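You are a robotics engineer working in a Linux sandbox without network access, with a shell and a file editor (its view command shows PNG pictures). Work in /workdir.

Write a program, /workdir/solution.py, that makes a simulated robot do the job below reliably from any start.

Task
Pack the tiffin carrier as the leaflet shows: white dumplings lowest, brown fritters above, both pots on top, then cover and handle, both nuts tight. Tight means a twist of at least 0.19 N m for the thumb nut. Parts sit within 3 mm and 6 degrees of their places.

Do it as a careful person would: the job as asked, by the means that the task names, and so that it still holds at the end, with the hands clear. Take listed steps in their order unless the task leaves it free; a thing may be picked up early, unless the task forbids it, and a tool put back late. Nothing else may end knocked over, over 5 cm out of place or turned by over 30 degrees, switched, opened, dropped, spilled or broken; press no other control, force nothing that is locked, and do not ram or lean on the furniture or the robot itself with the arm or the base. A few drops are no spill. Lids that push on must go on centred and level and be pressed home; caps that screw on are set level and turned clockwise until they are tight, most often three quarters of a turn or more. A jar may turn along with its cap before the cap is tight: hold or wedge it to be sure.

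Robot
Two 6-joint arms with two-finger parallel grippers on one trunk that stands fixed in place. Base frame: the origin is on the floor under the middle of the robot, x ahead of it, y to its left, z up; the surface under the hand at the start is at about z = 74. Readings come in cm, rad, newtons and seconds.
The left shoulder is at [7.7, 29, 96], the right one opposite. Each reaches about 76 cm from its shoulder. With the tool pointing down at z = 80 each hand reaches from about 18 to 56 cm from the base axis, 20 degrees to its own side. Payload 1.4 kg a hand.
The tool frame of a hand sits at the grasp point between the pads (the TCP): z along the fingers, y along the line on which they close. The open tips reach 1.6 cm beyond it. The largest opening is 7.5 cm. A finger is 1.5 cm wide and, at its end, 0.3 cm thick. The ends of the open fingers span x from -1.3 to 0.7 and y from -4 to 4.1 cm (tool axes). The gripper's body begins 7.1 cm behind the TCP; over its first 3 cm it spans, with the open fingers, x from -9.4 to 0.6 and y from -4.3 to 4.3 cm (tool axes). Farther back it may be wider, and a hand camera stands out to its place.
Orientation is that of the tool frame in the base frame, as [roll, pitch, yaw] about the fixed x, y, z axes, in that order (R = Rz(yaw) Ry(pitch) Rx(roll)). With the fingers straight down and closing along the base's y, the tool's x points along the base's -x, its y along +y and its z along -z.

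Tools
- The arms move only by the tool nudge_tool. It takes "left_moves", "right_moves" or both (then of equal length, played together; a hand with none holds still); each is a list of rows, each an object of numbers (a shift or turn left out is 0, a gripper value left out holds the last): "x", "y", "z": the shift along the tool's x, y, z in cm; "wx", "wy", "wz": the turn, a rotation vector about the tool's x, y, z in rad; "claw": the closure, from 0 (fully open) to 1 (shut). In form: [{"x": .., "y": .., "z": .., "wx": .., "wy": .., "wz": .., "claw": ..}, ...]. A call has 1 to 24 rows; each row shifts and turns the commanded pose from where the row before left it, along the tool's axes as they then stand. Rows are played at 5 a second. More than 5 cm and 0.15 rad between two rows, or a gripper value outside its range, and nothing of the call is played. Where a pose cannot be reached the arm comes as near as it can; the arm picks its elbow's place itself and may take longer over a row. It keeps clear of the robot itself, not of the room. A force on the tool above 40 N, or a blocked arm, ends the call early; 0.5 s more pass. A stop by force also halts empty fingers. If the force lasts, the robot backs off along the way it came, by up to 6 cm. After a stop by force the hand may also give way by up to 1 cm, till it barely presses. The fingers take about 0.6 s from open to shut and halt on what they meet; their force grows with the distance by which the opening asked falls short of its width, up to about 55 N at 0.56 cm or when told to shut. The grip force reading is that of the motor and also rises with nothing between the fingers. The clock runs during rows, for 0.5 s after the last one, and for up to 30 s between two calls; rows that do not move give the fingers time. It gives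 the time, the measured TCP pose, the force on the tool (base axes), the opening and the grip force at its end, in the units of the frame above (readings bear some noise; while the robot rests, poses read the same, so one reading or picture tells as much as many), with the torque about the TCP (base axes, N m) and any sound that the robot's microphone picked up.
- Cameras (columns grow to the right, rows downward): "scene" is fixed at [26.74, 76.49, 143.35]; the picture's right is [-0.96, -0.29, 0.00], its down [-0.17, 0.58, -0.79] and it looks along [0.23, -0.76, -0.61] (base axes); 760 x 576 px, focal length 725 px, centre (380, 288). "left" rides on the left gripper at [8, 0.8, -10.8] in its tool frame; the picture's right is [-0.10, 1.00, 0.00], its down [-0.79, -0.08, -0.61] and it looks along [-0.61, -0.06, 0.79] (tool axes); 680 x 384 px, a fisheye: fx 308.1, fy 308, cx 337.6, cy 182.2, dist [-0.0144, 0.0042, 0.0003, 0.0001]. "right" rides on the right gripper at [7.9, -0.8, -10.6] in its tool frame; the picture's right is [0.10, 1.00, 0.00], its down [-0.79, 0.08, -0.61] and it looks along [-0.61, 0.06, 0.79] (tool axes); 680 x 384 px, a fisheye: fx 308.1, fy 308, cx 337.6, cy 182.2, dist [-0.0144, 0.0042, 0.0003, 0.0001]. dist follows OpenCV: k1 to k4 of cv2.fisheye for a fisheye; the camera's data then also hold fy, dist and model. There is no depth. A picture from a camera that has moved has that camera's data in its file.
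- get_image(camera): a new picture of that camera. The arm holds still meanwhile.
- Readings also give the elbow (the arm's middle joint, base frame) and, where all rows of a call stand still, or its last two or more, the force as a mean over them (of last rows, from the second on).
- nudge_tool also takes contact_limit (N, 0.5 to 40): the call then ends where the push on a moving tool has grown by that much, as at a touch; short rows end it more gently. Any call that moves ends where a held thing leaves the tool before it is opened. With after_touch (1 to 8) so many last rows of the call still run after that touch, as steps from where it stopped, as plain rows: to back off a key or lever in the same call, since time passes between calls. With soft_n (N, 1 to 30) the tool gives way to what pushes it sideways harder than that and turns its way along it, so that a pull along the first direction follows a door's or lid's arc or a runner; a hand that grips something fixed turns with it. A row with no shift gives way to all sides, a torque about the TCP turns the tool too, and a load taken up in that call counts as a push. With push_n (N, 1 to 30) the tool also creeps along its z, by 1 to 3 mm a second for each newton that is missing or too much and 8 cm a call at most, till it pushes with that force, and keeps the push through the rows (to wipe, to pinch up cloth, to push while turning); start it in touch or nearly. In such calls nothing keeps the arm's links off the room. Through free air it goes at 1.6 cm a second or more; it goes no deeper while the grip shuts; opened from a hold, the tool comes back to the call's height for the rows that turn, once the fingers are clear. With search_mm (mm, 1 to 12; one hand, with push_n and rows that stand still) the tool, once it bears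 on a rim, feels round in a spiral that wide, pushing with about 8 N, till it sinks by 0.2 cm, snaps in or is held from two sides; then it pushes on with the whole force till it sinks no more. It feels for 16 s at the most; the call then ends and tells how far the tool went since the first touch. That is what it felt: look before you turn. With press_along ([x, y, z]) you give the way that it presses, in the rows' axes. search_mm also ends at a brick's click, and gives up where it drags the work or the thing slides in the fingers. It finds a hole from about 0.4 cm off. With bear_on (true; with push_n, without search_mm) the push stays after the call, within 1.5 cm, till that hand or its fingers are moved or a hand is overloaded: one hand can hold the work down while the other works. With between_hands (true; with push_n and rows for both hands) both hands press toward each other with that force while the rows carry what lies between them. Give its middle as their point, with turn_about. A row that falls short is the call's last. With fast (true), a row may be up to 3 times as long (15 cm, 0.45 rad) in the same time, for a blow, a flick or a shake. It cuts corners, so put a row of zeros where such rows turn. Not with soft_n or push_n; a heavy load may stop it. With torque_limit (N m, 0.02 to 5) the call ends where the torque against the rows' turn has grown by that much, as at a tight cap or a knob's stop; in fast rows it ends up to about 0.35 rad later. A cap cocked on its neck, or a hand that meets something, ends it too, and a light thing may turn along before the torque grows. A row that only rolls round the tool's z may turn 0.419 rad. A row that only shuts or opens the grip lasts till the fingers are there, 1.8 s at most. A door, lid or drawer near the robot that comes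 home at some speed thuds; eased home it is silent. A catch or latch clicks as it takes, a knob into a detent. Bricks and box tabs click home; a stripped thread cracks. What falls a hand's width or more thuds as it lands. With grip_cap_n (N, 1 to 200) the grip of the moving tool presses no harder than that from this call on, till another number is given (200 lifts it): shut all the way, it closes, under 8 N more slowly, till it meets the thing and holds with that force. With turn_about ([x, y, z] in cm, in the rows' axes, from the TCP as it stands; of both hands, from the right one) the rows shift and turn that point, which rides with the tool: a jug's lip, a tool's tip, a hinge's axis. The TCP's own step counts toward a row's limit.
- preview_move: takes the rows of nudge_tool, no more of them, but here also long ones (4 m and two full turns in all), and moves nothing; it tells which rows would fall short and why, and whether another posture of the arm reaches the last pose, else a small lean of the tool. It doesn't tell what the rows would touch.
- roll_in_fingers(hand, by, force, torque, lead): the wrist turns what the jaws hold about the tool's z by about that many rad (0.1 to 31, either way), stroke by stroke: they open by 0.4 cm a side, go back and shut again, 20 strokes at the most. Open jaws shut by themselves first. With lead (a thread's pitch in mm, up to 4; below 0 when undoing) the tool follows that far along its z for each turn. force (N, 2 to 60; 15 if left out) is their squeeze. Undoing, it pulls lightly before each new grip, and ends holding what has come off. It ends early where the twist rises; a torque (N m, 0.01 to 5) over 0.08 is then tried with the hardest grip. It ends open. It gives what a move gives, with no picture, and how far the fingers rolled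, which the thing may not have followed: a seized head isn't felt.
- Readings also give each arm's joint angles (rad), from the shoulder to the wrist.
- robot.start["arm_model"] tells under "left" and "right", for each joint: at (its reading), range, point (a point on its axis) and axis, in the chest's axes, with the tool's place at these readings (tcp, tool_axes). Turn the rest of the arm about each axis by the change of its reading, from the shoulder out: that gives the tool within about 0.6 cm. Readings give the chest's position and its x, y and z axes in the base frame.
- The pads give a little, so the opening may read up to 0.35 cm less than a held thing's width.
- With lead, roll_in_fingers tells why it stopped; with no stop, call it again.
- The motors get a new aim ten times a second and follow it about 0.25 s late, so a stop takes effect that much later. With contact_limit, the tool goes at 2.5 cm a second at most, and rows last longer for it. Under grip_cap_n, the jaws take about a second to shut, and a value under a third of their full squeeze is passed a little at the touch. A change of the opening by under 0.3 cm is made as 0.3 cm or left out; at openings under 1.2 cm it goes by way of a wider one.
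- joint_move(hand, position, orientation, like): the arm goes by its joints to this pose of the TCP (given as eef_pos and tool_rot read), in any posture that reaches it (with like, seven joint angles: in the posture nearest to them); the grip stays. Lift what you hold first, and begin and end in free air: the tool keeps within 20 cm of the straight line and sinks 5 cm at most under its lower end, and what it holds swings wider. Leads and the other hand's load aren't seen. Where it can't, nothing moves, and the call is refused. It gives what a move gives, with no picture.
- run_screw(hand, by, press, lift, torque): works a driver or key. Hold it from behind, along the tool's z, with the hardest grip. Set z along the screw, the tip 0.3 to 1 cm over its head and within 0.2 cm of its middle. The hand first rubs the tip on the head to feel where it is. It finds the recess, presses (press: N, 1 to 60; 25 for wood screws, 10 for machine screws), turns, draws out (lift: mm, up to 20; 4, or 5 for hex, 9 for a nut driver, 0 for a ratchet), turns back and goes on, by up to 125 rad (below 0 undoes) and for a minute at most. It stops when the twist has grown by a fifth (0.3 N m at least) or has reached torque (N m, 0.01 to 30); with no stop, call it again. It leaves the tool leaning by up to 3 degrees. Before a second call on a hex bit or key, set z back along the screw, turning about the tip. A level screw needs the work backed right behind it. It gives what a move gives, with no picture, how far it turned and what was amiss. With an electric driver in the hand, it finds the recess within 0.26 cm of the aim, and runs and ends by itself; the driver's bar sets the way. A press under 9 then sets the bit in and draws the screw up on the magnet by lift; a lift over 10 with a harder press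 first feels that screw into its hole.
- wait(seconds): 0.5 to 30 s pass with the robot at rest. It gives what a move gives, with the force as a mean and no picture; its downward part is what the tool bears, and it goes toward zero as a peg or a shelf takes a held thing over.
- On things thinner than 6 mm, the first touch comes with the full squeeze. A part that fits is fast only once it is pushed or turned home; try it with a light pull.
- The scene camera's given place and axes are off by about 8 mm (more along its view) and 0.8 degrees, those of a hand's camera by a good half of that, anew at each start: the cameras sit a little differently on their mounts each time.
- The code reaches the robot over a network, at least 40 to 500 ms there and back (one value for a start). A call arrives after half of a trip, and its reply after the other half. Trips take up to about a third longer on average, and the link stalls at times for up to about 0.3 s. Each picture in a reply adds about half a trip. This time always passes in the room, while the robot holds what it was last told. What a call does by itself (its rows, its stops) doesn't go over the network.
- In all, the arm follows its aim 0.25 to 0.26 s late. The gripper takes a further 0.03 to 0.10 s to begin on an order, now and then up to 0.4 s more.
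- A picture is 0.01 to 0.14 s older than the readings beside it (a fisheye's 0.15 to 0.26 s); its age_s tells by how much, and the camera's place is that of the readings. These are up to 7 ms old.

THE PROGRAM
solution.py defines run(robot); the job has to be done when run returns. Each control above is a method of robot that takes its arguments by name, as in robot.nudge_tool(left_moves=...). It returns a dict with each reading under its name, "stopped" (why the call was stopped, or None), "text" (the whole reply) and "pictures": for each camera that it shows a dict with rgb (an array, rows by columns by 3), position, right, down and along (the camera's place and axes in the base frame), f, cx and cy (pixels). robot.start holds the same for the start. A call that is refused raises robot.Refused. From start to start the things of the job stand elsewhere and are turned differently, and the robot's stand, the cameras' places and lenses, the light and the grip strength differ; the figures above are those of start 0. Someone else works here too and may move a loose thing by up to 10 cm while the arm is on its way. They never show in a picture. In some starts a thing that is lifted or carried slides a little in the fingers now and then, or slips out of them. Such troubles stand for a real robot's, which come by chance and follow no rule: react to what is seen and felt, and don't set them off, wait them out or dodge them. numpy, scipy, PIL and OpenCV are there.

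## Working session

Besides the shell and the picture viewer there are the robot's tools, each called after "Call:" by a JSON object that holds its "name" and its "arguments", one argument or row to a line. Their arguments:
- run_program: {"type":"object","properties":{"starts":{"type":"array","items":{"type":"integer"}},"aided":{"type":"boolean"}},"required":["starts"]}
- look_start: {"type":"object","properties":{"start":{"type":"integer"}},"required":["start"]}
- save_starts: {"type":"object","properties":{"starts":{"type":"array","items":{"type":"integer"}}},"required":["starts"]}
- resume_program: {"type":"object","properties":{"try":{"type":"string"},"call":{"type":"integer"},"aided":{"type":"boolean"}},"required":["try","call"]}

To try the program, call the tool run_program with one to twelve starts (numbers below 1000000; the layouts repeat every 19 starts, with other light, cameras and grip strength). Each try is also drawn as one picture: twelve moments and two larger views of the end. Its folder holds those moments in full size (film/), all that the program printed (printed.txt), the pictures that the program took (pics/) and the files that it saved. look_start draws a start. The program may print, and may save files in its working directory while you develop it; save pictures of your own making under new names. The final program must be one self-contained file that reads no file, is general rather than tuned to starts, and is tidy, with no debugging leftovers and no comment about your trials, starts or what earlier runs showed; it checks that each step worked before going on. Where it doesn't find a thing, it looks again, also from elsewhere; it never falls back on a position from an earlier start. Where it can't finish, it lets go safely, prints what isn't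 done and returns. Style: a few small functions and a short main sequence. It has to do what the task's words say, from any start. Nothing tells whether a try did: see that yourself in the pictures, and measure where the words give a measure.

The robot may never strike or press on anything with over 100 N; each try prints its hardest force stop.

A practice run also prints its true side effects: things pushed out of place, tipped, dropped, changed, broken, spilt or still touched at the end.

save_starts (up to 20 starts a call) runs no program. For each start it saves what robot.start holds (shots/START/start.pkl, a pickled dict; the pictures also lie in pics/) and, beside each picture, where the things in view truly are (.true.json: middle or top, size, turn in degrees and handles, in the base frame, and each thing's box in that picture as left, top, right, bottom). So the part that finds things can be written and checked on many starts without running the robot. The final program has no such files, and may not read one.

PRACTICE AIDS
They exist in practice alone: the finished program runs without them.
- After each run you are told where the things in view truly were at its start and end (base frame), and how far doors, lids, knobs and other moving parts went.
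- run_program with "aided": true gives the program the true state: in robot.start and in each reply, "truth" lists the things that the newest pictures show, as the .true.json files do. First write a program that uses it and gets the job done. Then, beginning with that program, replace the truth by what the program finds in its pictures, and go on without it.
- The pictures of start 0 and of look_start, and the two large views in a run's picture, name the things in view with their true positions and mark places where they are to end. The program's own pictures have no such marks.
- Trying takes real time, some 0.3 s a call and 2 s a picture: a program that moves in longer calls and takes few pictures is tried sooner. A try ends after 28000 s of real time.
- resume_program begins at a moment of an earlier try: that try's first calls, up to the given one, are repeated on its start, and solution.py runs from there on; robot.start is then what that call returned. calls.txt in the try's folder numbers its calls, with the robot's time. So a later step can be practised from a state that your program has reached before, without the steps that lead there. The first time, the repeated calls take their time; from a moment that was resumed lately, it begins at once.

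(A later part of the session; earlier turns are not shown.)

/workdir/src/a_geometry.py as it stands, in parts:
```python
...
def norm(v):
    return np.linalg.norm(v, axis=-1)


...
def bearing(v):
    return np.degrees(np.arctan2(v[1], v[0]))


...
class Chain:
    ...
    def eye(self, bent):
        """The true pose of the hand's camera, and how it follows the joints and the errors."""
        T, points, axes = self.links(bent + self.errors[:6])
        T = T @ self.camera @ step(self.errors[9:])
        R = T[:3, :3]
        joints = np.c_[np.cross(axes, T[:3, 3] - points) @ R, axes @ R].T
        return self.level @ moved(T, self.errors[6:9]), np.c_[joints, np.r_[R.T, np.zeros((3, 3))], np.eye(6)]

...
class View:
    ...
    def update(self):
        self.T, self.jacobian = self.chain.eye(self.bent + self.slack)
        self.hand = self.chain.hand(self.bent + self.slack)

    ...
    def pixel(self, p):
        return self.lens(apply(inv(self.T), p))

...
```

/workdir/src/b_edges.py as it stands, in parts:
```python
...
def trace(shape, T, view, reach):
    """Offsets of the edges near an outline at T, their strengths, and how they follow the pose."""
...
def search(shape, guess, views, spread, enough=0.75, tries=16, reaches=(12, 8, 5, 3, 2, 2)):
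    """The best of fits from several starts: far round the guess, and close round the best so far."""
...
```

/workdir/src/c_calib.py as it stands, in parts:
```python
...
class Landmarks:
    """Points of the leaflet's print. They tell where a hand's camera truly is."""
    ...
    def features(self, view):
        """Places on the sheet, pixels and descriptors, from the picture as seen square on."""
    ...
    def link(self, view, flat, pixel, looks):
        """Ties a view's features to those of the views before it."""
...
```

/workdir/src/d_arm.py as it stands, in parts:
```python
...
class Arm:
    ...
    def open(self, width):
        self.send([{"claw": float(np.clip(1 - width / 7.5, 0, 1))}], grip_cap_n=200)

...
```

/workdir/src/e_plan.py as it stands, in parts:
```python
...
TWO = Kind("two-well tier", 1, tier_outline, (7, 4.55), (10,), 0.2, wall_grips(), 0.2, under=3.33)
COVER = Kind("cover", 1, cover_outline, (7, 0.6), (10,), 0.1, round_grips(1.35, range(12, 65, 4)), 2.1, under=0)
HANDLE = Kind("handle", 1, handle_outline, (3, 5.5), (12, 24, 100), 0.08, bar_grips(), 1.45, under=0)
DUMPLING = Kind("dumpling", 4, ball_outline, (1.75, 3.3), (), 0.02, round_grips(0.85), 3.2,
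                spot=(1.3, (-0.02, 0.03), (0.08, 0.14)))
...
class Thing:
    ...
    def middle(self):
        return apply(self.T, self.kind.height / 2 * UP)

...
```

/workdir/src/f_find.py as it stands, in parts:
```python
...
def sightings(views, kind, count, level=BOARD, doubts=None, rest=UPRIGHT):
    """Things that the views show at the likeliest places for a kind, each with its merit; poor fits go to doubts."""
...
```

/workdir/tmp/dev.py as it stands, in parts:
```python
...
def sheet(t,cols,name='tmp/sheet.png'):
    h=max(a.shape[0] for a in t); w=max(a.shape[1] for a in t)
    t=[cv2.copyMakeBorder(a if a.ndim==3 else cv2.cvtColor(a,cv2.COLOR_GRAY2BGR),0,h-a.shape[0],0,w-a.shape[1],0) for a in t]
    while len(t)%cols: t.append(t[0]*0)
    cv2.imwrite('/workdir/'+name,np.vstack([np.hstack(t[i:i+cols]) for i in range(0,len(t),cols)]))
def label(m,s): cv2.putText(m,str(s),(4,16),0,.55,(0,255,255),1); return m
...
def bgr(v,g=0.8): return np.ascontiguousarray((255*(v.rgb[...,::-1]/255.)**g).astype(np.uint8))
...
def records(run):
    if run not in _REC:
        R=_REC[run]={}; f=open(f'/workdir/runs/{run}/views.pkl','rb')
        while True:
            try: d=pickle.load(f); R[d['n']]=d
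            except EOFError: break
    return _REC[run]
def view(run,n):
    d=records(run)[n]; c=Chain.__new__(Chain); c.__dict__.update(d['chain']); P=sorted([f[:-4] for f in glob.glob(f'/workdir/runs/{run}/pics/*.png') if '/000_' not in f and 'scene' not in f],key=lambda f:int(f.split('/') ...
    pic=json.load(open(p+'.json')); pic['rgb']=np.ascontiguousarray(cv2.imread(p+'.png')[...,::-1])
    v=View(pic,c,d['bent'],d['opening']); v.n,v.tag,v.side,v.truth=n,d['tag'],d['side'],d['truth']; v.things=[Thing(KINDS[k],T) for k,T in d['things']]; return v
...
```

```bash
cd /workdir; cat > tmp/t94.py <<'E'
import sys; sys.path.insert(0,'tmp')
from dev import *
R=records('066_start84'); N=[n for n in sorted(R) if 320<n<640 and R[n]['tag']!='tour']; print([(n,R[n]['tag']) for n in N])
t=[]
for n in [330,348]+[n for n in N if n>440][:7]:
    v=view('066_start84',n); b=[x for x in v.things if x.kind is DUMPLING]; b=min(b,key=lambda x:norm(x.middle-[65.5,-37,77]) if n>340 else -x.middle[2])
    p=v.pixel(b.middle[None])[0].astype(int); m=cv2.copyMakeBorder(bgr(v),80,80,80,80,0)[p[1]:p[1]+160,p[0]:p[0]+160]
    m=cv2.resize(m,None,fx=2.5,fy=2.5,interpolation=cv2.INTER_CUBIC); t.append(label(np.ascontiguousarray(m[::-1,::-1]),f'{n} {v.tag}'))
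    print(n,[ (x['centre'],x.get('size')) for x in v.truth if 'rice' in x['name']])
sheet(t,3)
E
python3 tmp/t94.py; grep -h "left the tool" runs/06[0-6]_start*/out.txt | wc -l; for f in runs/06[0-6]_start*/out.txt; do for n in $(grep "TEXT.*left the tool" $f | awk '{print $2}'); do echo $f $(grep -B1 "^$n " ${f/out/trace} | awk '{print $3, $(NF-1), $NF}' | tr '\n' '|'); done; done | head -60
```

```text
[(323, 'check_hold'), (330, 'check_hold'), (348, 'check_hold'), (413, 'gaze'), (418, 'pick'), (433, 'check_hold'), (437, 'check_hold'), (450, 'gaze'), (457, 'pick'), (528, 'gaze'), (534, 'gaze'), (539, 'gaze'), (544, 'gaze'), (613, 'gaze'), (619, 'gaze'), (624, 'gaze'), (629, 'gaze'), (635, 'pick')]
330 [([69.1, -7.9, 83.2], [3.5, 3.5, 3.3]), ([69.2, -13.1, 76.8], [3.5, 3.5, 3.3]), ([64.3, -13.3, 76.8], [3.5, 3.5, 3.3]), ([64.2, -8.3, 76.8], [3.5, 3.5, 3.3])]
348 [([66.9, -36.7, 80.6], [3.5, 3.5, 3.3]), ([69.2, -13.1, 76.8], [3.5, 3.5, 3.3]), ([64.3, -13.3, 76.8], [3.5, 3.5, 3.3]), ([64.2, -8.3, 76.8], [3.5, 3.5, 3.3])]
450 [([67.1, -36.8, 76.8], [3.5, 3.5, 3.3]), ([69.2, -13.1, 76.8], [3.5, 3.5, 3.3]), ([64.4, -13.5, 76.8], [3.5, 3.5, 3.3]), ([64.1, -8.3, 76.8], [3.5, 3.5, 3.3])]
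457 [([67.1, -36.8, 76.8], [3.5, 3.5, 3.3]), ([69.2, -13.1, 76.8], [3.5, 3.5, 3.3]), ([64.4, -13.5, 76.8], [3.5, 3.5, 3.3]), ([64.1, -8.3, 76.8], [3.5, 3.5, 3.3])]
528 [([67.1, -37.0, 76.8], [3.5, 3.5, 3.3]), ([69.2, -13.1, 76.8], [3.5, 3.5, 3.3]), ([64.4, -13.5, 76.8], [3.5, 3.5, 3.3]), ([64.1, -8.3, 76.8], [3.5, 3.5, 3.3])]
534 [([67.1, -37.0, 76.8], [3.5, 3.5, 3.3]), ([69.2, -13.1, 76.8], [3.5, 3.5, 3.3]), ([64.4, -13.5, 76.8], [3.5, 3.5, 3.3]), ([64.1, -8.3, 76.8], [3.5, 3.5, 3.3])]
539 [([67.1, -37.0, 76.8], [3.5, 3.5, 3.3]), ([69.2, -13.1, 76.8], [3.5, 3.5, 3.3]), ([64.4, -13.5, 76.8], [3.5, 3.5, 3.3]), ([64.1, -8.3, 76.8], [3.5, 3.5, 3.3])]
544 [([67.1, -37.0, 76.8], [3.5, 3.5, 3.3]), ([69.2, -13.1, 76.8], [3.5, 3.5, 3.3]), ([64.4, -13.5, 76.8], [3.5, 3.5, 3.3]), ([64.1, -8.3, 76.8], [3.5, 3.5, 3.3])]
613 [([67.1, -37.0, 76.8], [3.5, 3.5, 3.3]), ([69.2, -13.1, 76.8], [3.5, 3.5, 3.3]), ([64.4, -13.5, 76.8], [3.5, 3.5, 3.3]), ([64.1, -8.3, 76.8], [3.5, 3.5, 3.3])]
130
runs/060_start38/out.txt claw/probe/act 3.84 0.1|claw/probe/act 3.3 0.0|
runs/060_start38/out.txt claw/probe/act 3.84 0.0|claw/probe/act 3.13 1.0|
runs/060_start38/out.txt claw/probe/act 3.84 0.1|claw/probe/act 3.26 0.1|
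runs/060_start38/out.txt claw/probe/act 4.18 0.0|claw/probe/act 3.2 0.6|
runs/060_start38/out.txt claw/probe/act 4.15 0.0|claw/probe/act 2.96 3.2|
runs/060_start38/out.txt claw/probe/act 4.11 0.1|claw/probe/act 3.33 0.9|
runs/060_start38/out.txt claw/probe/act 4.18 0.0|claw/probe/act 3.13 1.6|
runs/060_start38/out.txt claw/probe/act 4.11 0.1|claw/probe/act 2.92 7.2|
runs/060_start38/out.txt claw/probe/act 4.11 0.1|claw/probe/act 2.99 3.2|
runs/060_start38/out.txt claw/probe/act 4.15 0.0|claw/probe/act 3.09 2.8|
runs/060_start38/out.txt claw/probe/act 4.18 0.0|claw/probe/act 3.13 1.6|
runs/060_start38/out.txt claw/probe/act 4.11 0.1|claw/probe/act 3.26 1.6|
runs/060_start38/out.txt claw/probe/act 4.22 0.0|claw/probe/act 3.23 1.7|
runs/060_start38/out.txt claw/probe/act 4.11 0.0|claw/probe/act 2.96 3.2|
runs/060_start38/out.txt claw/probe/act 4.11 0.0|claw/probe/act 3.26 1.3|
runs/060_start38/out.txt claw/probe/act 4.15 0.1|claw/probe/act 3.09 2.3|
runs/060_start38/out.txt claw/probe/act 4.18 0.0|claw/probe/act 3.23 1.3|
runs/060_start38/out.txt claw/probe/act 4.22 0.0|claw/probe/act 3.23 1.1|
runs/060_start38/out.txt claw/probe/act 4.18 0.1|claw/probe/act 3.13 2.5|
runs/060_start38/out.txt claw/probe/act 4.11 0.1|claw/probe/act 3.16 0.2|
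runs/060_start40/out.txt claw/probe/act 4.14 0.1|claw/probe/act 3.27 0.1|
runs/060_start40/out.txt claw/probe/act 4.16 0.0|claw/probe/act 3.27 0.1|
runs/060_start40/out.txt claw/probe/act 4.16 0.0|claw/probe/act 3.21 1.5|
runs/060_start40/out.txt claw/probe/act 4.22 0.1|claw/probe/act 3.23 1.3|
runs/060_start40/out.txt claw/probe/act 3.88 0.1|claw/probe/act 3.19 1.1|
runs/060_start40/out.txt claw/probe/act 3.84 0.0|claw/probe/act 3.25 0.8|
runs/060_start40/out.txt claw/probe/act 4.12 0.0|claw/probe/act 3.33 0.4|
runs/060_start40/out.txt claw/probe/act 4.16 0.0|claw/probe/act 3.31 0.0|
runs/060_start40/out.txt claw/probe/act 4.16 0.0|claw/probe/act 3.1 2.0|
runs/060_start40/out.txt claw/probe/act 4.12 0.0|claw/probe/act 3.08 2.2|
runs/060_start40/out.txt claw/probe/act 4.18 0.1|claw/probe/act 3.21 1.1|
runs/060_start40/out.txt claw/probe/act 3.84 0.0|claw/probe/act 3.08 2.1|
runs/060_start40/out.txt claw/probe/act 4.12 0.0|claw/probe/act 3.08 2.4|
runs/060_start40/out.txt claw/probe/act 4.14 0.0|claw/probe/act 3.29 0.6|
runs/060_start40/out.txt claw/probe/act 4.22 0.1|claw/probe/act 3.25 1.5|
runs/060_start40/out.txt claw/probe/act 4.12 0.1|claw/probe/act 3.31 1.1|
runs/060_start40/out.txt claw/probe/act 4.12 0.1|claw/probe/act 2.66 7.7|
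runs/060_start40/out.txt claw/probe/act 3.9 0.0|claw/probe/act 3.21 1.2|
runs/060_start40/out.txt claw/probe/act 3.91 0.0|claw/probe/act 3.23 1.1|
runs/060_start40/out.txt claw/probe/act 3.91 0.1|claw/probe/act 3.23 1.0|
runs/060_start40/out.txt claw/probe/act 4.22 0.0|claw/probe/act 3.25 1.1|
runs/060_start40/out.txt claw/probe/act 4.14 0.2|claw/probe/act 3.25 1.2|
runs/060_start40/out.txt claw/probe/act 4.16 0.0|claw/probe/act 3.25 0.8|
runs/060_start40/out.txt claw/probe/act 3.9 0.1|claw/probe/act 3.21 1.2|
runs/060_start40/out.txt claw/probe/act 4.22 0.0|claw/probe/act 3.25 1.1|
runs/060_start41/out.txt claw/probe/act 4.15 0.1|claw/probe/act 3.25 0.0|
runs/060_start41/out.txt claw/probe/act 4.17 0.1|claw/probe/act 3.09 1.8|
runs/060_start41/out.txt claw/probe/act 3.88 0.0|claw/probe/act 3.2 0.5|
runs/060_start41/out.txt claw/probe/act 4.17 0.1|claw/probe/act 3.18 1.0|
runs/060_start41/out.txt claw/probe/act 4.22 0.0|claw/probe/act 3.23 0.9|
runs/060_start41/out.txt claw/probe/act 4.15 0.1|claw/probe/act 2.7 4.6|
runs/060_start41/out.txt claw/probe/act 4.18 0.0|claw/probe/act 3.2 0.0|
runs/060_start41/out.txt claw/probe/act 3.89 0.1|claw/probe/act 3.2 0.7|
runs/060_start41/out.txt claw/probe/act 4.2 0.0|claw/probe/act 3.26 3.6|
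runs/060_start41/out.txt claw/probe/act 3.84 0.0|claw/probe/act 3.26 1.0|
runs/060_start41/out.txt claw/probe/act 3.88 0.0|claw/probe/act 3.21 1.4|
runs/060_start41/out.txt claw/probe/act 4.13 0.3|claw/probe/act 2.92 7.0|
runs/060_start41/out.txt claw/probe/act 4.15 0.0|claw/probe/act 3.26 1.2|
runs/060_start41/out.txt claw/probe/act 4.22 0.1|claw/probe/act 3.25 1.4|
runs/060_start41/out.txt claw/probe/act 4.2 0.0|claw/probe/act 3.23 1.2|
```

View /workdir/tmp/sheet.png

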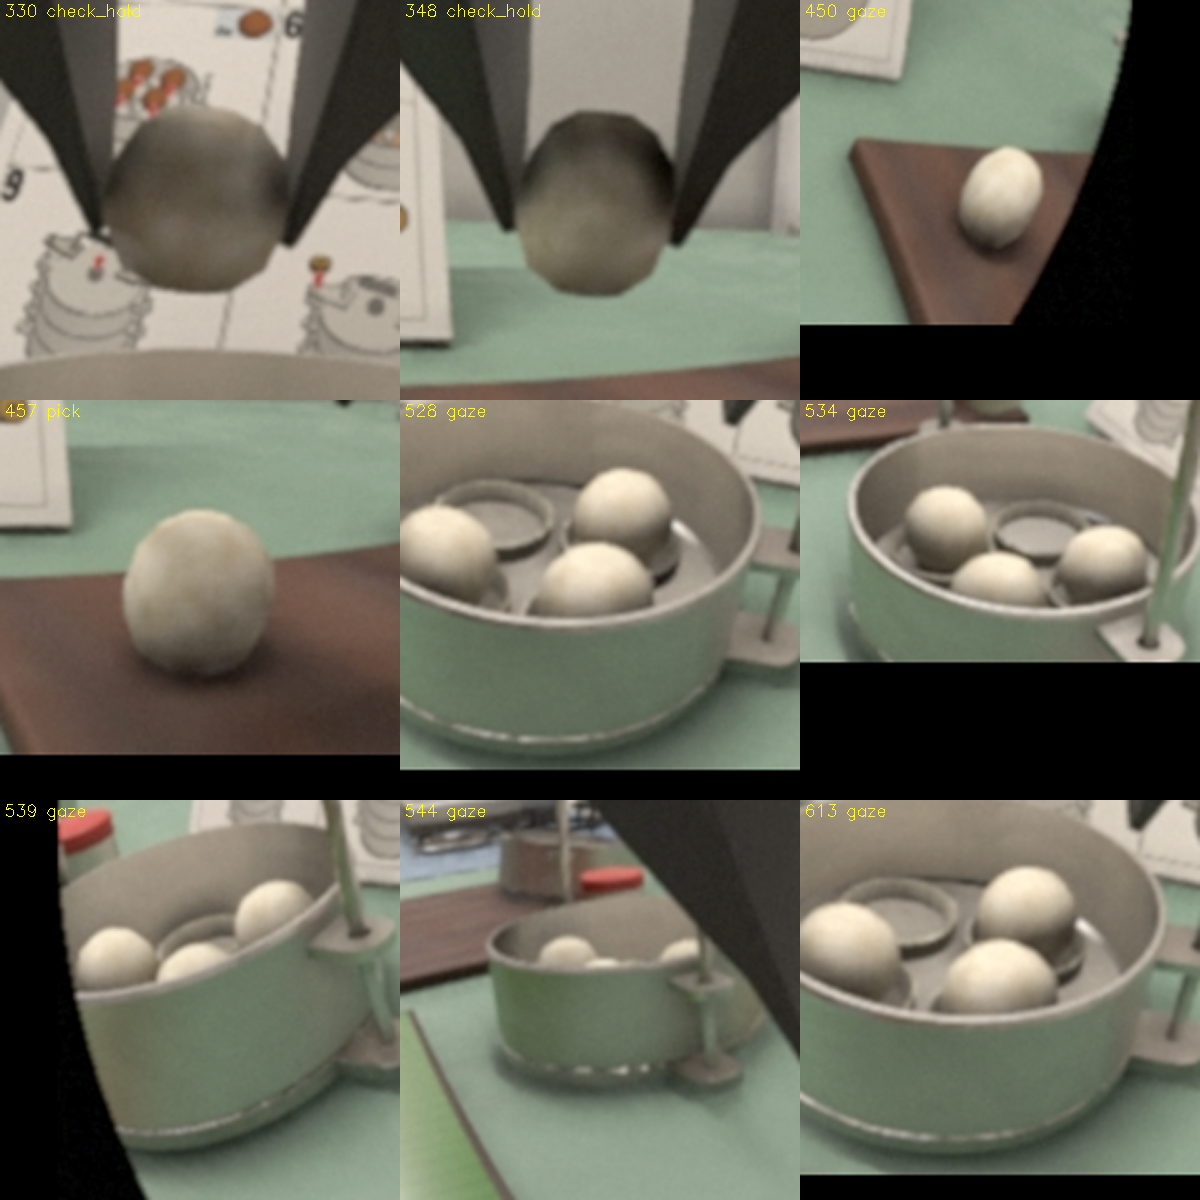

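```bash
cd /workdir; cat > tmp/t95.py <<'E'
import glob,re,collections
H=collections.Counter(); n=0
for f in sorted(glob.glob('runs/06[1-6]_start*/trace.txt')):
    hold={}
    for l in open(f):
        w=l.split()
        if w[2]=='anchor': continue
        side,W,F=w[3],float(w[-2]),float(w[-1])
        if w[2].startswith('send/cradle'): hold[side]=W; n+=1; H[round(W,1),'dum' if 1 else '']+=1
        elif w[2].startswith('send/open'): hold.pop(side,None)
        elif side in hold:
            if abs(W-hold[side])>0.08: print(f[5:-10],w[0],w[2],hold[side],'->',W,F,'z',re.search(r'\[(.*?)\]',l).group(1))
            hold[side]=W
print(n,sorted(H.items()))
E
python3 tmp/t95.py; grep -n "DUMPLING =\|FRITTER =" -A3 src/*.py | head; grep -h "cradle" runs/066_start*/trace.txt | awk '$3 ~ /send\/cradle/ {printf "%s/%s ", $(NF-1), $NF}' | fold -w 200; ls tmp/x*.py | tail -5; grep -l "claw" tmp/x*.py
```

```text
062_start61 208 send/play/line 3.18 -> 3.09 2.1 z  38.65 -29.21  80.65
062_start61 565 send/play/line 3.21 -> 3.12 2.8 z  29.67 -33.81  80.72
062_start64 291 send/play/line 3.32 -> 2.88 0.1 z  49.38 -10.39  81.82
062_start64 372 send/play/line 3.48 -> 2.66 0.0 z 50.27 -9.82 81.57
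062_start69 438 send/play/line 3.52 -> 3.15 2.3 z  36.44 -28.01  79.94
062_start72 655 send/play/line 3.32 -> 2.94 2.5 z 56.23 -9.62 77.38
062_start72 824 send/play/line 3.21 -> 3.13 2.0 z  31.69 -14.49  80.71
066_start78 317 send/play/line 3.31 -> 3.17 13.2 z 48.9   1.66 77.82
066_start78 598 send/play/line 3.19 -> 3.11 1.8 z 31.16  1.97 80.71
066_start82 211 send/play/line 3.22 -> 3.11 2.2 z  49.91 -17.8   81.16
066_start82 556 send/play/line 3.28 -> 3.11 2.0 z  43.67 -17.68  81.6 
066_start84 253 send/play/line 3.2 -> 3.1 2.4 z  53.07 -17.89  81.68
066_start84 336 send/play/line 3.31 -> 2.84 1.5 z 68.19 -8.02 78.86
066_start85 479 send/play/line 3.27 -> 3.09 2.3 z  36.85 -21.45  81.1 
066_start87 830 send/play/line 3.33 -> 3.15 1.2 z  67.55 -17.76  84.28
066_start92 394 send/play/line 3.24 -> 3.16 2.4 z  52.84 -20.58  79.31
066_start92 633 send/play/line 3.21 -> 3.13 2.2 z 37.01  0.25 80.16
229 [((2.6, 'dum'), 1), ((2.8, 'dum'), 1), ((3.0, 'dum'), 2), ((3.1, 'dum'), 17), ((3.2, 'dum'), 132), ((3.3, 'dum'), 72), ((3.4, 'dum'), 2), ((3.5, 'dum'), 2)]
src/e_plan.py:71:DUMPLING = Kind("dumpling", 4, ball_outline, (1.75, 3.3), (), 0.02, round_grips(0.85), 3.2,
src/e_plan.py-72-                spot=(1.3, (-0.02, 0.03), (0.08, 0.14)))
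src/e_plan.py:73:FRITTER = Kind("fritter", 4, ball_outline, (1.75, 3.3), (), 0.02, round_grips(0.85), 3.2,
src/e_plan.py-74-               spot=(1.3, (0.36, 0.38), (0.6, 0.75)))
src/e_plan.py-75-POT = Kind("pot", 2, pot_outline, (2.4, 3.6), (28, 90), 0.05, pot_grips(), 4.85, 30,
src/e_plan.py-76-           spot=(3.2, (0.5, -0.15), (1.5, 0.2)))
3.23/1.2 3.23/1.6 3.19/4.1 3.31/1.0 3.31/1.3 3.27/1.3 3.19/1.3 3.24/1.5 3.23/1.7 3.24/1.6 3.31/1.1 3.23/0.9 3.31/0.9 3.2/2.1 3.13/2.6 3.31/0.8 3.31/1.5 3.28/1.1 3.19/5.6 3.24/2.3 3.23/1.8 3.23/1.3 3.2
3/1.2 3.08/4.9 3.27/1.1 3.08/4.3 3.31/0.8 3.27/1.2 3.27/2.3 3.31/1.2 3.22/7.0 3.22/1.4 3.33/1.2 3.22/1.3 3.28/10.1 3.25/1.7 3.22/1.3 3.19/4.9 3.28/0.5 3.2/7.4 3.24/1.4 3.31/0.9 3.24/1.5 2.81/0.1 3.24/
1.3 3.3/0.8 3.24/2.0 3.18/3.8 3.24/0.9 3.33/1.8 3.27/10.5 3.15/2.2 3.24/1.0 3.33/1.1 3.25/0.9 3.19/4.7 3.22/0.9 3.17/3.5 3.28/1.5 3.28/1.2 3.21/1.1 3.24/1.9 3.22/1.2 3.18/3.0 3.29/1.0 3.22/1.4 3.33/0.
6 3.22/1.0 3.22/1.5 3.26/0.8 3.07/4.4 3.33/10.8 3.26/1.6 3.24/1.3 3.24/1.3 3.24/1.3 3.24/2.1 3.24/1.4 3.24/1.5 3.2/5.1 3.31/0.5 3.2/1.1 3.31/1.0 3.24/1.4 3.24/1.6 3.16/3.1 3.16/2.5 3.31/0.6 3.31/1.3 3
.24/0.7 3.12/4.7 3.24/2.0 3.31/0.9 3.16/3.3 3.31/0.8 3.21/1.3 3.35/1.0 3.32/0.9 3.16/3.3 3.24/6.8 3.32/0.8 3.16/3.4 3.19/4.2 3.24/1.2 3.21/5.1 3.17/4.4 3.23/1.4 3.23/1.4 3.17/2.8 3.27/1.3 3.23/1.7 3.2
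3/1.4 3.17/3.3 tmp/x5.py
tmp/x6.py
tmp/x7.py
tmp/x8.py
tmp/x9.py
tmp/x24.py
tmp/x25.py
tmp/x26.py
tmp/x27.py
tmp/x28.py
tmp/x29.py
tmp/x30.py
tmp/x31.py
tmp/x32.py
tmp/x33.py
tmp/x34.py
```

```bash
cd /workdir; grep -l "claw" tmp/x*.py | xargs ls -lt | head -8; for f in $(grep -l "claw" tmp/x*.py | xargs ls -t | head -4); do echo "## $f"; cat $f; done; ls -d runs/05[5-9]* runs/060* runs/061* | tr '\n' ' '
```

```text
-rw-r--r-- 1 agent agent 2099 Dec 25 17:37 tmp/x34.py
-rw-r--r-- 1 agent agent 2610 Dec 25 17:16 tmp/x33.py
-rw-r--r-- 1 agent agent 1563 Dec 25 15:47 tmp/x32.py
-rw-r--r-- 1 agent agent 1541 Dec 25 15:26 tmp/x31.py
-rw-r--r-- 1 agent agent 1570 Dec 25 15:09 tmp/x30.py
-rw-r--r-- 1 agent agent 1547 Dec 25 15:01 tmp/x29.py
-rw-r--r-- 1 agent agent 1573 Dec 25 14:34 tmp/x28.py
-rw-r--r-- 1 agent agent 2008 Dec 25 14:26 tmp/x27.py
## tmp/x34.py
LAST=1
def PROBE(scene):
    rng=np.random.default_rng(int(scene.carrier.T[0,3]*1000)); R=scene.left.robot
    _send=Arm.send; kind=HANDLE
    def truth(tag):
        r=R.get_image(camera='scene'); print(tag,[(t['centre'],t['yaw'],t['tilt']) for t in r['truth'] if t['name'].startswith('carrying')])
    if not DROPPED:
        DROPPED.append(1)
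        part=scene.on(None,kind)[0]
        place=scene.carrier.T@pose([0,0,18.5])
        cs={a:hand_costs(scene,a,part,part.T,kind.grips,gape(part))+np.minimum(alike(kind,reach_costs(scene,a,place@kind.grips,gape(part))),5) for a in scene.arms}
        arm=min(cs,key=lambda a:cs[a].min())
        pick(scene,arm,part,kind.grips[best(cs[arm])])
        p0=part.T[:3,3]; share=rng.uniform(.3,.7)
        d=(place[:3,3]-p0)*[1,1,0]; d=d*max(norm(d)-16,3)/norm(d)
        goal=moved(arm.T,d+UP*(place[2,3]-p0[2])*.8)
        def send(A,rows,**o):
            k=int(len(rows)*share); rows[k]['claw']=max(1-(kind.width+1.2)/7.5,0); return _send(A,rows,grip_cap_n=200,**o)
        Arm.send=send
        try: arm.go(goal,3)
        finally: Arm.send=_send
        R.wait(seconds=2); truth('DROP'); raise Trouble('dropped')
    def place_costs(arm,part):
        c=reach_costs(scene,arm,scene.carrier.T@pose([0,0,16])@kind.grips,3)
        return np.where(kind.grips[...,2,2]<-.7,c,np.inf)
    try: part=bring(scene,nearest_loose(scene,kind),place_costs)
    finally: truth('AFTER')
    print('HELD',round(tilt(part.T)))
DROPPED=[]
_sd=set_down
def set_down(scene,part,places):
    _sd(scene,part,places); r=scene.left.robot.get_image(camera='scene'); print('SET',part.middle,[(t['centre'],t['yaw'],t['tilt']) for t in r['truth'] if t['name'].startswith('carrying')])
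_persist0=_persist
def _persist(scene,name,action,*details):
    for attempt in range(4):
        try:
            if attempt: recover(scene,attempt)
            action(scene,*details); return True
        except Exception as trouble:
            if not isinstance(trouble,Trouble): traceback.print_exc(file=sys.stdout)
            print(f"Trouble with {name}: {trouble}.")
    return False
## tmp/x33.py
LAST=1
def PROBE(scene):
    rng=np.random.default_rng(int(scene.carrier.T[0,3]*1000)); R=scene.left.robot; done=[]
    _send=Arm.send
    for kind,z in ((HANDLE,18.5),(POT,16),(POT,16),(NUT,19),(NUT,19),(COVER,18.5)):
        try:
            part=[t for t in scene.on(None,kind) if t not in done][0]; done.append(part)
            if kind is NUT: examine(scene,part)
            place=scene.carrier.T@pose([0,0,z])
            cs={a:hand_costs(scene,a,part,part.T,kind.grips,gape(part))+np.minimum(alike(kind,reach_costs(scene,a,place@kind.grips,gape(part))),5) for a in scene.arms}
            arm=min(cs,key=lambda a:cs[a].min())
            if np.isinf(cs[arm].min()): print('no grip',kind.name); continue
            if not pick(scene,arm,part,kind.grips[best(cs[arm])]): continue
            p0=part.T[:3,3]; share=rng.uniform(.25,.7)
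            d=(place[:3,3]-p0)*[1,1,0]; d=d*max(norm(d)-14,3)/norm(d)
            goal=moved(arm.T,d+UP*(place[2,3]-p0[2])*.8)
            def send(A,rows,**o):
                k=int(len(rows)*share); rows[k]['claw']=max(1-(kind.width+1.2)/7.5,0); return _send(A,rows,grip_cap_n=200,**o)
            Arm.send=send
            try: arm.go(goal,3)
            finally: Arm.send=_send
            part.put(part.T); arm.bear(0); scene.things.remove(part)
            R.wait(seconds=2); r=R.get_image(camera='scene'); key={HANDLE:'carrying',POT:'chutney',NUT:'thumb',COVER:'carrier cover'}[kind]
            print('DROP',kind.name,round(share,2),p0,goal[:3,3],[(t['centre'],t['tilt']) for t in r['truth'] if t['name'].startswith(key)])
            arm.line(moved(arm.T,3*UP))
        except Exception as e:
            print('fail',kind.name,repr(e))
            for a in scene.arms:
                if scene.held(a): scene.things.remove(scene.held(a)); a.bear(0); a.open(7)
    free_hands(scene); views=tour(scene,OVERVIEW); take_stock(scene,views)
    T={}
    for l in open('views.pkl','rb'),:
        V=[]
        while True:
            try: V.append(pickle.load(l))
            except EOFError: break
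    for d in V[-len(views):]:
        for t in d['truth']: T[t['name'],tuple(t['centre'])]=t
    for t in R.get_image(camera='scene')['truth']: T[t['name'],tuple(t['centre'])]=t
    for t in T.values():
        if t['name'][:5] in('carry','chutn','thumb') or 'cover' in t['name']:
            k={'carry':HANDLE,'chutn':POT,'thumb':NUT,'carri':COVER}[t['name'][:5]]
            f=[(x.middle.round(1).tolist(),round(tilt(x.T))) for x in scene.things+scene.doubts if x.kind is k and norm(x.middle-t['centre'])<4]
            print('END',k.name,t['centre'],t['tilt'],f)
## tmp/x32.py
LAST=1
def probe(scene):
    R=scene.right.robot; dice=np.random.default_rng(int(1000*scene.carrier.T[0,3])); t0=R.t
    def claw(arm,w,cap=200):
        t=R.t; r=R.nudge_tool(**{arm.side+'_moves':[{'claw':1-w/7.5}]},grip_cap_n=cap); arm.take(r)
        if r['stopped']: arm.aimed=arm.q
        return arm.width,arm.squeeze,round(r['t']-t,2),int(bool(r['stopped']))
    parts=scene.on(None,DUMPLING)+scene.on(None,FRITTER)
    for i,part in enumerate(parts):
        kind=part.kind; dent=0
        for block in range(4):
          if R.t-t0>1000 or dent>=2: break
          try:
            cost={a:hand_costs(scene,a,part,part.T,kind.grips,5) for a in scene.arms}; arm=min(cost,key=lambda a:cost[a].min())
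            if cost[arm].min()>4: break
            grip=kind.grips[best(cost[arm])]
            travel(scene,arm,hover(part.T@grip)); claw(arm,5)
            confirm(scene,part,arm.look()); T=above_ground(scene,part.T@grip,5); lower(arm,T)
            for k in range(20):
              cap=float(dice.choice([0,2.82])); P=float(dice.choice([4.17,4.38])); claw(arm,P); w0=arm.width
              a=claw(arm,cap,1); arm.take(R.wait(seconds=3 if P<4.2 and a[1]<2.2 else 1)); w,f=arm.width,arm.squeeze
              print('REP',i,kind.name,arm.side,cap,w0,*a,w,f)
              dent=dent+1 if f<(3.42-w)*7.5-1.1 else 0
              if w<2.65: dent=2
              if dent>=2: print('DENT'); break
            claw(arm,5); arm.line(moved(arm.T,5*UP))
          except Trouble as e: print('skip',e); claw(arm,5); arm.line(moved(arm.T,5*UP)); break
PROBE=probe
## tmp/x31.py
LAST=1
def probe(scene):
    R=scene.right.robot; dice=np.random.default_rng(int(1000*scene.carrier.T[0,3])); t0=R.t
    def claw(arm,w,cap=200):
        t=R.t; r=R.nudge_tool(**{arm.side+'_moves':[{'claw':1-w/7.5}]},grip_cap_n=cap); arm.take(r)
        if r['stopped']: arm.aimed=arm.q
        return arm.width,arm.squeeze,round(r['t']-t,2),int(bool(r['stopped']))
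    parts=scene.on(None,DUMPLING)+scene.on(None,FRITTER)
    for i,part in enumerate(parts):
        kind=part.kind; dent=0
        for block in range(4):
          if R.t-t0>900 or dent>=2: break
          try:
            cost={a:hand_costs(scene,a,part,part.T,kind.grips,5) for a in scene.arms}; arm=min(cost,key=lambda a:cost[a].min())
            if cost[arm].min()>4: break
            grip=kind.grips[best(cost[arm])]
            travel(scene,arm,hover(part.T@grip)); claw(arm,5)
            confirm(scene,part,arm.look()); T=above_ground(scene,part.T@grip,5); lower(arm,T)
            for k in range(20):
              cap=float(dice.choice([3.12,3.2,3.27])); claw(arm,float(dice.choice([4.17,4.17,3.87]))); w0=arm.width
              a=claw(arm,cap,1); arm.take(R.wait(seconds=.6)); w,f=arm.width,arm.squeeze
              print('REP',i,kind.name,arm.side,cap,w0,*a,w,f)
              dent=dent+1 if f<(3.42-w)*7.5-1.1 else 0
              if w<2.65: dent=2
              if dent>=2: print('DENT'); break
            claw(arm,5); arm.line(moved(arm.T,5*UP))
          except Trouble as e: print('skip',e); claw(arm,5); arm.line(moved(arm.T,5*UP)); break
PROBE=probe
runs/055_start51 runs/056_start51 runs/057_start38 runs/057_start40 runs/057_start41 runs/057_start44 runs/057_start46 runs/057_start47 runs/058_start51 runs/059_start38 runs/059_start40 runs/059_start41 runs/059_start44 runs/059_start46 runs/059_start47 runs/060_start38 runs/060_start40 runs/060_start41 runs/060_start44 runs/060_start46 runs/060_start47 runs/061_start38 runs/061_start40 runs/061_start41 runs/061_start44 runs/061_start46 runs/061_start47 
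```

```bash
cd /workdir; cat > tmp/t96.py <<'E'
import sys; sys.path.insert(0,'tmp')
from dev import *
def tours(run):
    R=records(run); N=sorted(R); out=[[]]; prev='right'
    for n in N:
        if R[n]['tag']!='tour': break
        if R[n]['side']=='right' and prev=='left': out.append([])
        out[-1].append(n); prev=R[n]['side']
    return out
def load(run,N):
    V=[view(run,n) for n in N]; ch={}
    for v in V:
        v.chain=ch.setdefault(v.side,v.chain); v.chain.errors,v.chain.level=np.zeros(15),np.eye(4); v.slack=np.zeros(6); v.update()
    return V
if __name__=='__main__':
  for run in sys.argv[1:]:
    for N in tours(run)[:2]:
        V=load(run,N); M=Landmarks(); found=[(v,*M.features(v)) for v in V]; res={}
        for v,flat,pixel,looks in sorted(found,key=lambda f:-len(f[1])):
            k=len(M.seen)
            if len(flat)>=20: M.link(v,flat,pixel,looks)
            res[v.n]=(len(flat),len(M.seen[k][1]) if len(M.seen)>k else 0)
        print(run,len(V),len(M.seen),' '.join(f'{v.side[0]}{res[v.n][0]}/{res[v.n][1]}' for v in V))
        print('   ',[t['centre'] for v in V for t in v.truth if 'leaf' in t['name']][:1])
E
python3 tmp/t96.py 066_start79 066_start91 066_start84 066_start92; sed -n 1,12p runs/066_start91/out.txt
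```

```text
066_start79 28 26 r998/286 r519/60 r919/199 r1393/240 r1389/390 r1295/345 r1500/1500 r960/274 r1209/272 r785/177 r1255/270 r1012/231 r321/16 r582/100 l80/0 l36/0 l227/56 l135/0 l308/51 l191/57 l349/86 l782/200 l739/199 l468/102 l528/102 l539/141 l764/236 l447/111
    []
066_start79 28 26 r1068/387 r0/0 r491/134 r1335/277 r1411/1411 r1174/303 r896/313 r502/132 r1031/276 r399/76 r793/224 r954/277 r39/0 r253/22 l1/0 l305/69 l278/90 l2/0 l336/109 l129/41 l267/69 l770/245 l617/234 l468/136 l244/76 l668/181 l392/165 l77/23
    []
066_start91 28 29 r471/186 r427/178 r546/259 r640/267 r992/438 r671/281 r1198/1198 r1091/245 r948/392 r809/424 r1042/364 r983/423 r336/128 r576/289 l285/70 l10/0 l185/22 l409/133 l532/138 l280/64 l740/207 l1040/352 l918/284 l775/285 l629/194 l525/161 l990/333 l893/328
    []
066_start91 28 27 r735/349 r0/0 r290/92 r786/335 r1085/1085 r825/426 r1010/296 r682/265 r939/367 r478/205 r898/367 r1005/266 r15/0 r197/90 l40/0 l357/59 l510/124 l89/24 l625/183 l256/94 l588/162 l952/303 l913/285 l827/226 l774/229 l770/231 l877/298 l517/161
    []
066_start84 28 29 r345/80 r121/14 r151/18 r570/183 r429/114 r300/62 r537/151 r743/254 r761/229 r571/212 r575/232 r478/140 r164/43 r260/71 l573/220 l25/0 l323/45 l944/268 l639/105 l310/26 l653/113 l998/362 l1085/372 l825/383 l765/341 l727/318 l1118/1118 l1096/336
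    []
066_start92 28 29 r372/180 r490/91 r527/129 r627/220 r856/259 r532/176 r955/302 r912/396 r711/319 r748/352 r834/416 r795/370 r315/92 r561/230 l864/290 l20/0 l316/26 l1103/320 l928/204 l672/124 l967/263 l1109/465 l1184/1184 l917/412 l701/323 l539/241 l1146/274 l1144/413
    []
   seen carrier [ 37.5  -43.75] 0.73 [ 37.4  -43.45  74.8 ] 1 0.36
   seen carrier [ 53.5 -11. ] 0.45 [ 53.66 -11.2   73.64] 2 0.57
   seen carrier [34.25 31.75] 0.42 [33.87 31.46 73.8 ] 4 0.3
   seen carrier [ 55.75 -52.  ] 0.35 [ 55.92 -52.94  74.07] 5 0.29
   seen carrier [59.25 32.  ] 0.35 [59.3  31.65 74.29] 3 0.22
   from survey call 110
Trouble with finding the parts: the carrier was not found.
   from survey/learn call 220
Trouble with finding the parts: the leaflet was not seen well enough.
   seen carrier [ 37.5  -43.75] 0.77 [ 37.41 -43.56  74.69] 1 0.38
   seen carrier [ 53.5 -11. ] 0.42 [ 53.69 -11.21  73.51] 1 0.92
   seen carrier [59.25 32.  ] 0.36 [59.43 31.59 73.99] 2 0.22
```

```bash
cd /workdir; cat > tmp/t97.py <<'E'
import sys; sys.path.insert(0,'tmp')
from dev import *
run='066_start76'; R=records(run); N=[n for n in sorted(R) if n>1637]
print([(n,R[n]['tag'][:4]) for n in N][:60])
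T=[[]]
for n in N:
    if R[n]['tag']=='tour': T[-1].append(n)
    elif T[-1]: T.append([])
for Ns in T[:3]:
    V=[view(run,n) for n in Ns]
    print('truth',[(t['centre'],t['yaw']) for v in V for t in v.truth if 'cover' in t['name']][:1], [(t.kind.name,t.T[:3,3],round(bearing(t.T[:3,0]))) for t in V[0].things if t.kind in (HANDLE,COVER,TWO)])
    for t in V[0].things:
        if t.kind in (HANDLE,COVER,TWO):
            print(t.kind.name,[(round(m,2),x.T[:3,3],round(bearing(x.T[:3,0]))) for m,x in sightings(V,t.kind,4,t.T[2,3])])
E
python3 tmp/t97.py; grep -n "def stack" -A8 src/e_plan.py; grep -n "def by_lugs" -A14 src/*.py;  grep -n "def search" -A22 src/b_edges.py
```

```text
[(1652, 'tour'), (1655, 'tour'), (1658, 'tour'), (1662, 'tour'), (1666, 'tour'), (1670, 'tour'), (1677, 'tour'), (1681, 'tour'), (1685, 'tour'), (1688, 'tour'), (1692, 'tour'), (1696, 'tour'), (1702, 'face'), (1716, 'tour'), (1719, 'tour'), (1722, 'tour'), (1726, 'tour'), (1730, 'tour'), (1733, 'tour'), (1741, 'tour'), (1744, 'tour'), (1748, 'tour'), (1752, 'tour'), (1756, 'tour'), (1760, 'tour'), (1765, 'face'), (1780, 'tour'), (1783, 'tour'), (1787, 'tour'), (1791, 'tour'), (1794, 'tour'), (1798, 'tour'), (1805, 'tour'), (1808, 'tour'), (1811, 'tour'), (1815, 'tour'), (1819, 'tour'), (1825, 'face'), (1838, 'tour'), (1842, 'tour'), (1845, 'tour'), (1848, 'tour'), (1852, 'tour'), (1855, 'tour'), (1862, 'tour'), (1865, 'tour'), (1868, 'tour'), (1872, 'tour'), (1876, 'tour'), (1880, 'tour'), (1886, 'face'), (1899, 'tour'), (1902, 'tour'), (1907, 'tour'), (1911, 'tour'), (1916, 'tour'), (1919, 'tour'), (1926, 'tour'), (1929, 'tour'), (1933, 'tour')]
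truth [([67.7, -8.7, 89.9], 73.0)] [('two-well tier', array([ 64.23, -10.49,  84.21]), -83), ('cover', array([ 64.23, -10.49,  88.79]), -83), ('handle', array([ 64.23, -10.49,  89.54]), -83)]
   seen two-well tier [66.5 -9. ] 0.36 [66.68 -9.03 84.66] 5 0.53
   seen two-well tier [39.75 51.75] 0.35 [41.14 51.22 84.46] 11 0.17
   seen two-well tier [21.75 14.5 ] 0.34 [21.6  14.88 84.14] 10 0.14
   seen two-well tier [ 20.75 -36.25] 0.3 [ 21.17 -36.61  84.57] 13 0.16
two-well tier [(np.float64(0.71), array([66.68, -9.03, 84.66]), 73)]
   seen cover [40. 50.] 0.22 [40.48 50.35 89.44] 8 0.17
   seen cover [ 20.5  -35.75] 0.21 [ 20.12 -35.76  89.21] 1 0.18
   seen cover [22.   14.75] 0.2 [21.96 15.08 89.18] 11 0.15
   seen cover [29.   34.25] 0.2 [28.69 33.81 89.8 ] 12 0.2
cover []
   seen handle [28.75 21.5 ] 0.22 [28.49 21.55 89.88] 3 0.26
   seen handle [29.5  15.75] 0.21 [28.76 16.49 90.06] 2 0.27
   seen handle [25.   35.75] 0.2 [26.93 36.38 93.04] 101 0.16
handle []
truth [([67.7, -8.7, 89.9], 73.0)] [('two-well tier', array([ 64.23, -10.49,  84.21]), -83), ('cover', array([ 64.23, -10.49,  88.79]), -83), ('handle', array([ 64.23, -10.49,  89.54]), -83)]
   seen two-well tier [32.5  51.75] 0.37 [32.98 51.68 84.23] 1 0.1
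   seen two-well tier [66.5 -9. ] 0.36 [66.42 -9.47 84.27] 3 0.54
   seen two-well tier [43.25 38.75] 0.32 [42.5  38.53 84.56] 11 0.1
   seen two-well tier [ 23.75 -23.5 ] 0.29 [ 23.39 -23.14  85.1 ] 10 0.16
two-well tier [(np.float64(0.72), array([66.42, -9.47, 84.27]), 71)]
   seen cover [32.25 49.25] 0.21 [33.08 49.01 88.93] 9 0.2
   seen cover [21.   19.25] 0.21 [20.41 18.91 89.33] 7 0.12
   seen cover [24.25  2.5 ] 0.21 [24.16  2.74 89.33] 2 0.12
cover []
   seen handle [ 28.25 -28.75] 0.22 [ 28.78 -28.03  89.1 ] 4 0.24
   seen handle [ 30.75 -17.25] 0.22 [ 30.58 -18.08  89.73] 1 0.17
   seen handle [69.25 10.  ] 0.21 [69.48  9.97 89.75] 2 0.37
   seen handle [ 25.25 -40.  ] 0.2 [ 25.34 -40.03  89.31] 2 0.2
handle []
truth [([67.7, -8.7, 89.9], 73.0)] [('two-well tier', array([ 64.23, -10.49,  84.21]), -83), ('cover', array([ 64.23, -10.49,  88.79]), -83), ('handle', array([ 64.23, -10.49,  89.54]), -83)]
   seen two-well tier [66.75 -8.75] 0.36 [66.57 -9.19 84.3 ] 3 0.49
   seen two-well tier [35.75 37.5 ] 0.33 [36.38 37.83 83.94] 12 0.17
   seen two-well tier [21.5  13.75] 0.3 [21.76 14.35 84.73] 10 0.17
   seen two-well tier [ 43.25 -41.75] 0.29 [ 42.43 -41.19  84.77] 11 0.08
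two-well tier []
   seen cover [ 76.   -24.25] 0.23 [ 76.45 -24.15  89.6 ] 8 0.38
   seen cover [66.   -9.25] 0.22 [66.62 -8.83 88.58] 2 0.64
   seen cover [23.   26.75] 0.21 [22.44 26.29 89.58] 2 0.24
   seen cover [18.    1.25] 0.21 [17.87  0.76 88.4 ] 7 0.12
cover [(np.float64(0.75), array([66.62, -8.83, 88.58]), 74)]
   seen handle [ 28.75 -26.  ] 0.21 [ 25.63 -26.25  92.71] 101 0.23
   seen handle [29.   18.75] 0.21 [28.9  19.49 89.53] 2 0.29
   seen handle [29.   12.25] 0.21 [25.9  12.31 92.1 ] 98 0.25
   seen handle [31.   51.75] 0.21 [34.03 51.28 92.31] 99 0.4
handle []
135:    def stack(self):
136-        """The carrier and the parts on its rods, from below."""
137-        return [self.carrier] + sorted(self.on(self.carrier, FOUR, TWO, COVER, HANDLE), key=lambda t: t.T[2, 3])
138-
139-    def missing(self, kind):
140-        return kind.count - sum(t.kind is kind for t in self.things)
141-
142-    def is_new(self, thing):
143-        """Whether a thing is one of those still missing, and not a known one seen anew."""
src/b_edges.py:214:def by_lugs(shape, T, views, span):
src/b_edges.py-215-    """Turns a round part by up to so many degrees, to where its lugs fit best."""
src/b_edges.py-216-    def ends(eye):
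src/b_edges.py-217-        o = shape(eye)
src/b_edges.py-218-        return o[norm(o[:, :2]) > 7.3]
src/b_edges.py-219-
src/b_edges.py-220-    turns = {a: fit(ends, T @ pose(R=yawed(a)), views, leeway(0.04, (0.2, 0.2, 1)), (5, 3, 2))[0]
src/b_edges.py-221-             for a in range(-span, span + 1, 2)}
src/b_edges.py-222-    turn = max(turns, key=lambda a: support(ends, turns[a], views) - 0.05 * abs(a) / span)
src/b_edges.py-223-    return fit(shape, turns[turn], views, leeway(0.1, 1), (3, 2, 2))
196:def search(shape, guess, views, spread, enough=0.75, tries=16, reaches=(12, 8, 5, 3, 2, 2)):
197-    """The best of fits from several starts: far round the guess, and close round the best so far."""
198-    found, dice = fit(shape, guess, views, spread, reaches), np.random.default_rng(0)
199-    for k in range(1, tries):
200-        if found[1] > enough:
201-            break
202-        away = spread @ dice.normal(size=spread.shape[1])
203-        start = found[0] @ step(0.4 * away) if k % 3 == 0 else guess @ step(away)
204-        found = max(found, fit(shape, guess, views, spread, reaches[2 * (k % 3 != 1):], start), key=lambda f: f[1])
205-    return found
206-
207-
208-def support(shape, T, views):
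209-    """How clear the edges along an outline are."""
210-    offset, strength, _ = map(np.concatenate, zip(*(trace(shape, T, view, 2) for view in views)))
211-    return ((abs(offset) < 1) * np.minimum(strength / 8, 1)).sum() / max(len(offset), 20)
212-
213-
214-def by_lugs(shape, T, views, span):
215-    """Turns a round part by up to so many degrees, to where its lugs fit best."""
216-    def ends(eye):
217-        o = shape(eye)
218-        return o[norm(o[:, :2]) > 7.3]
```

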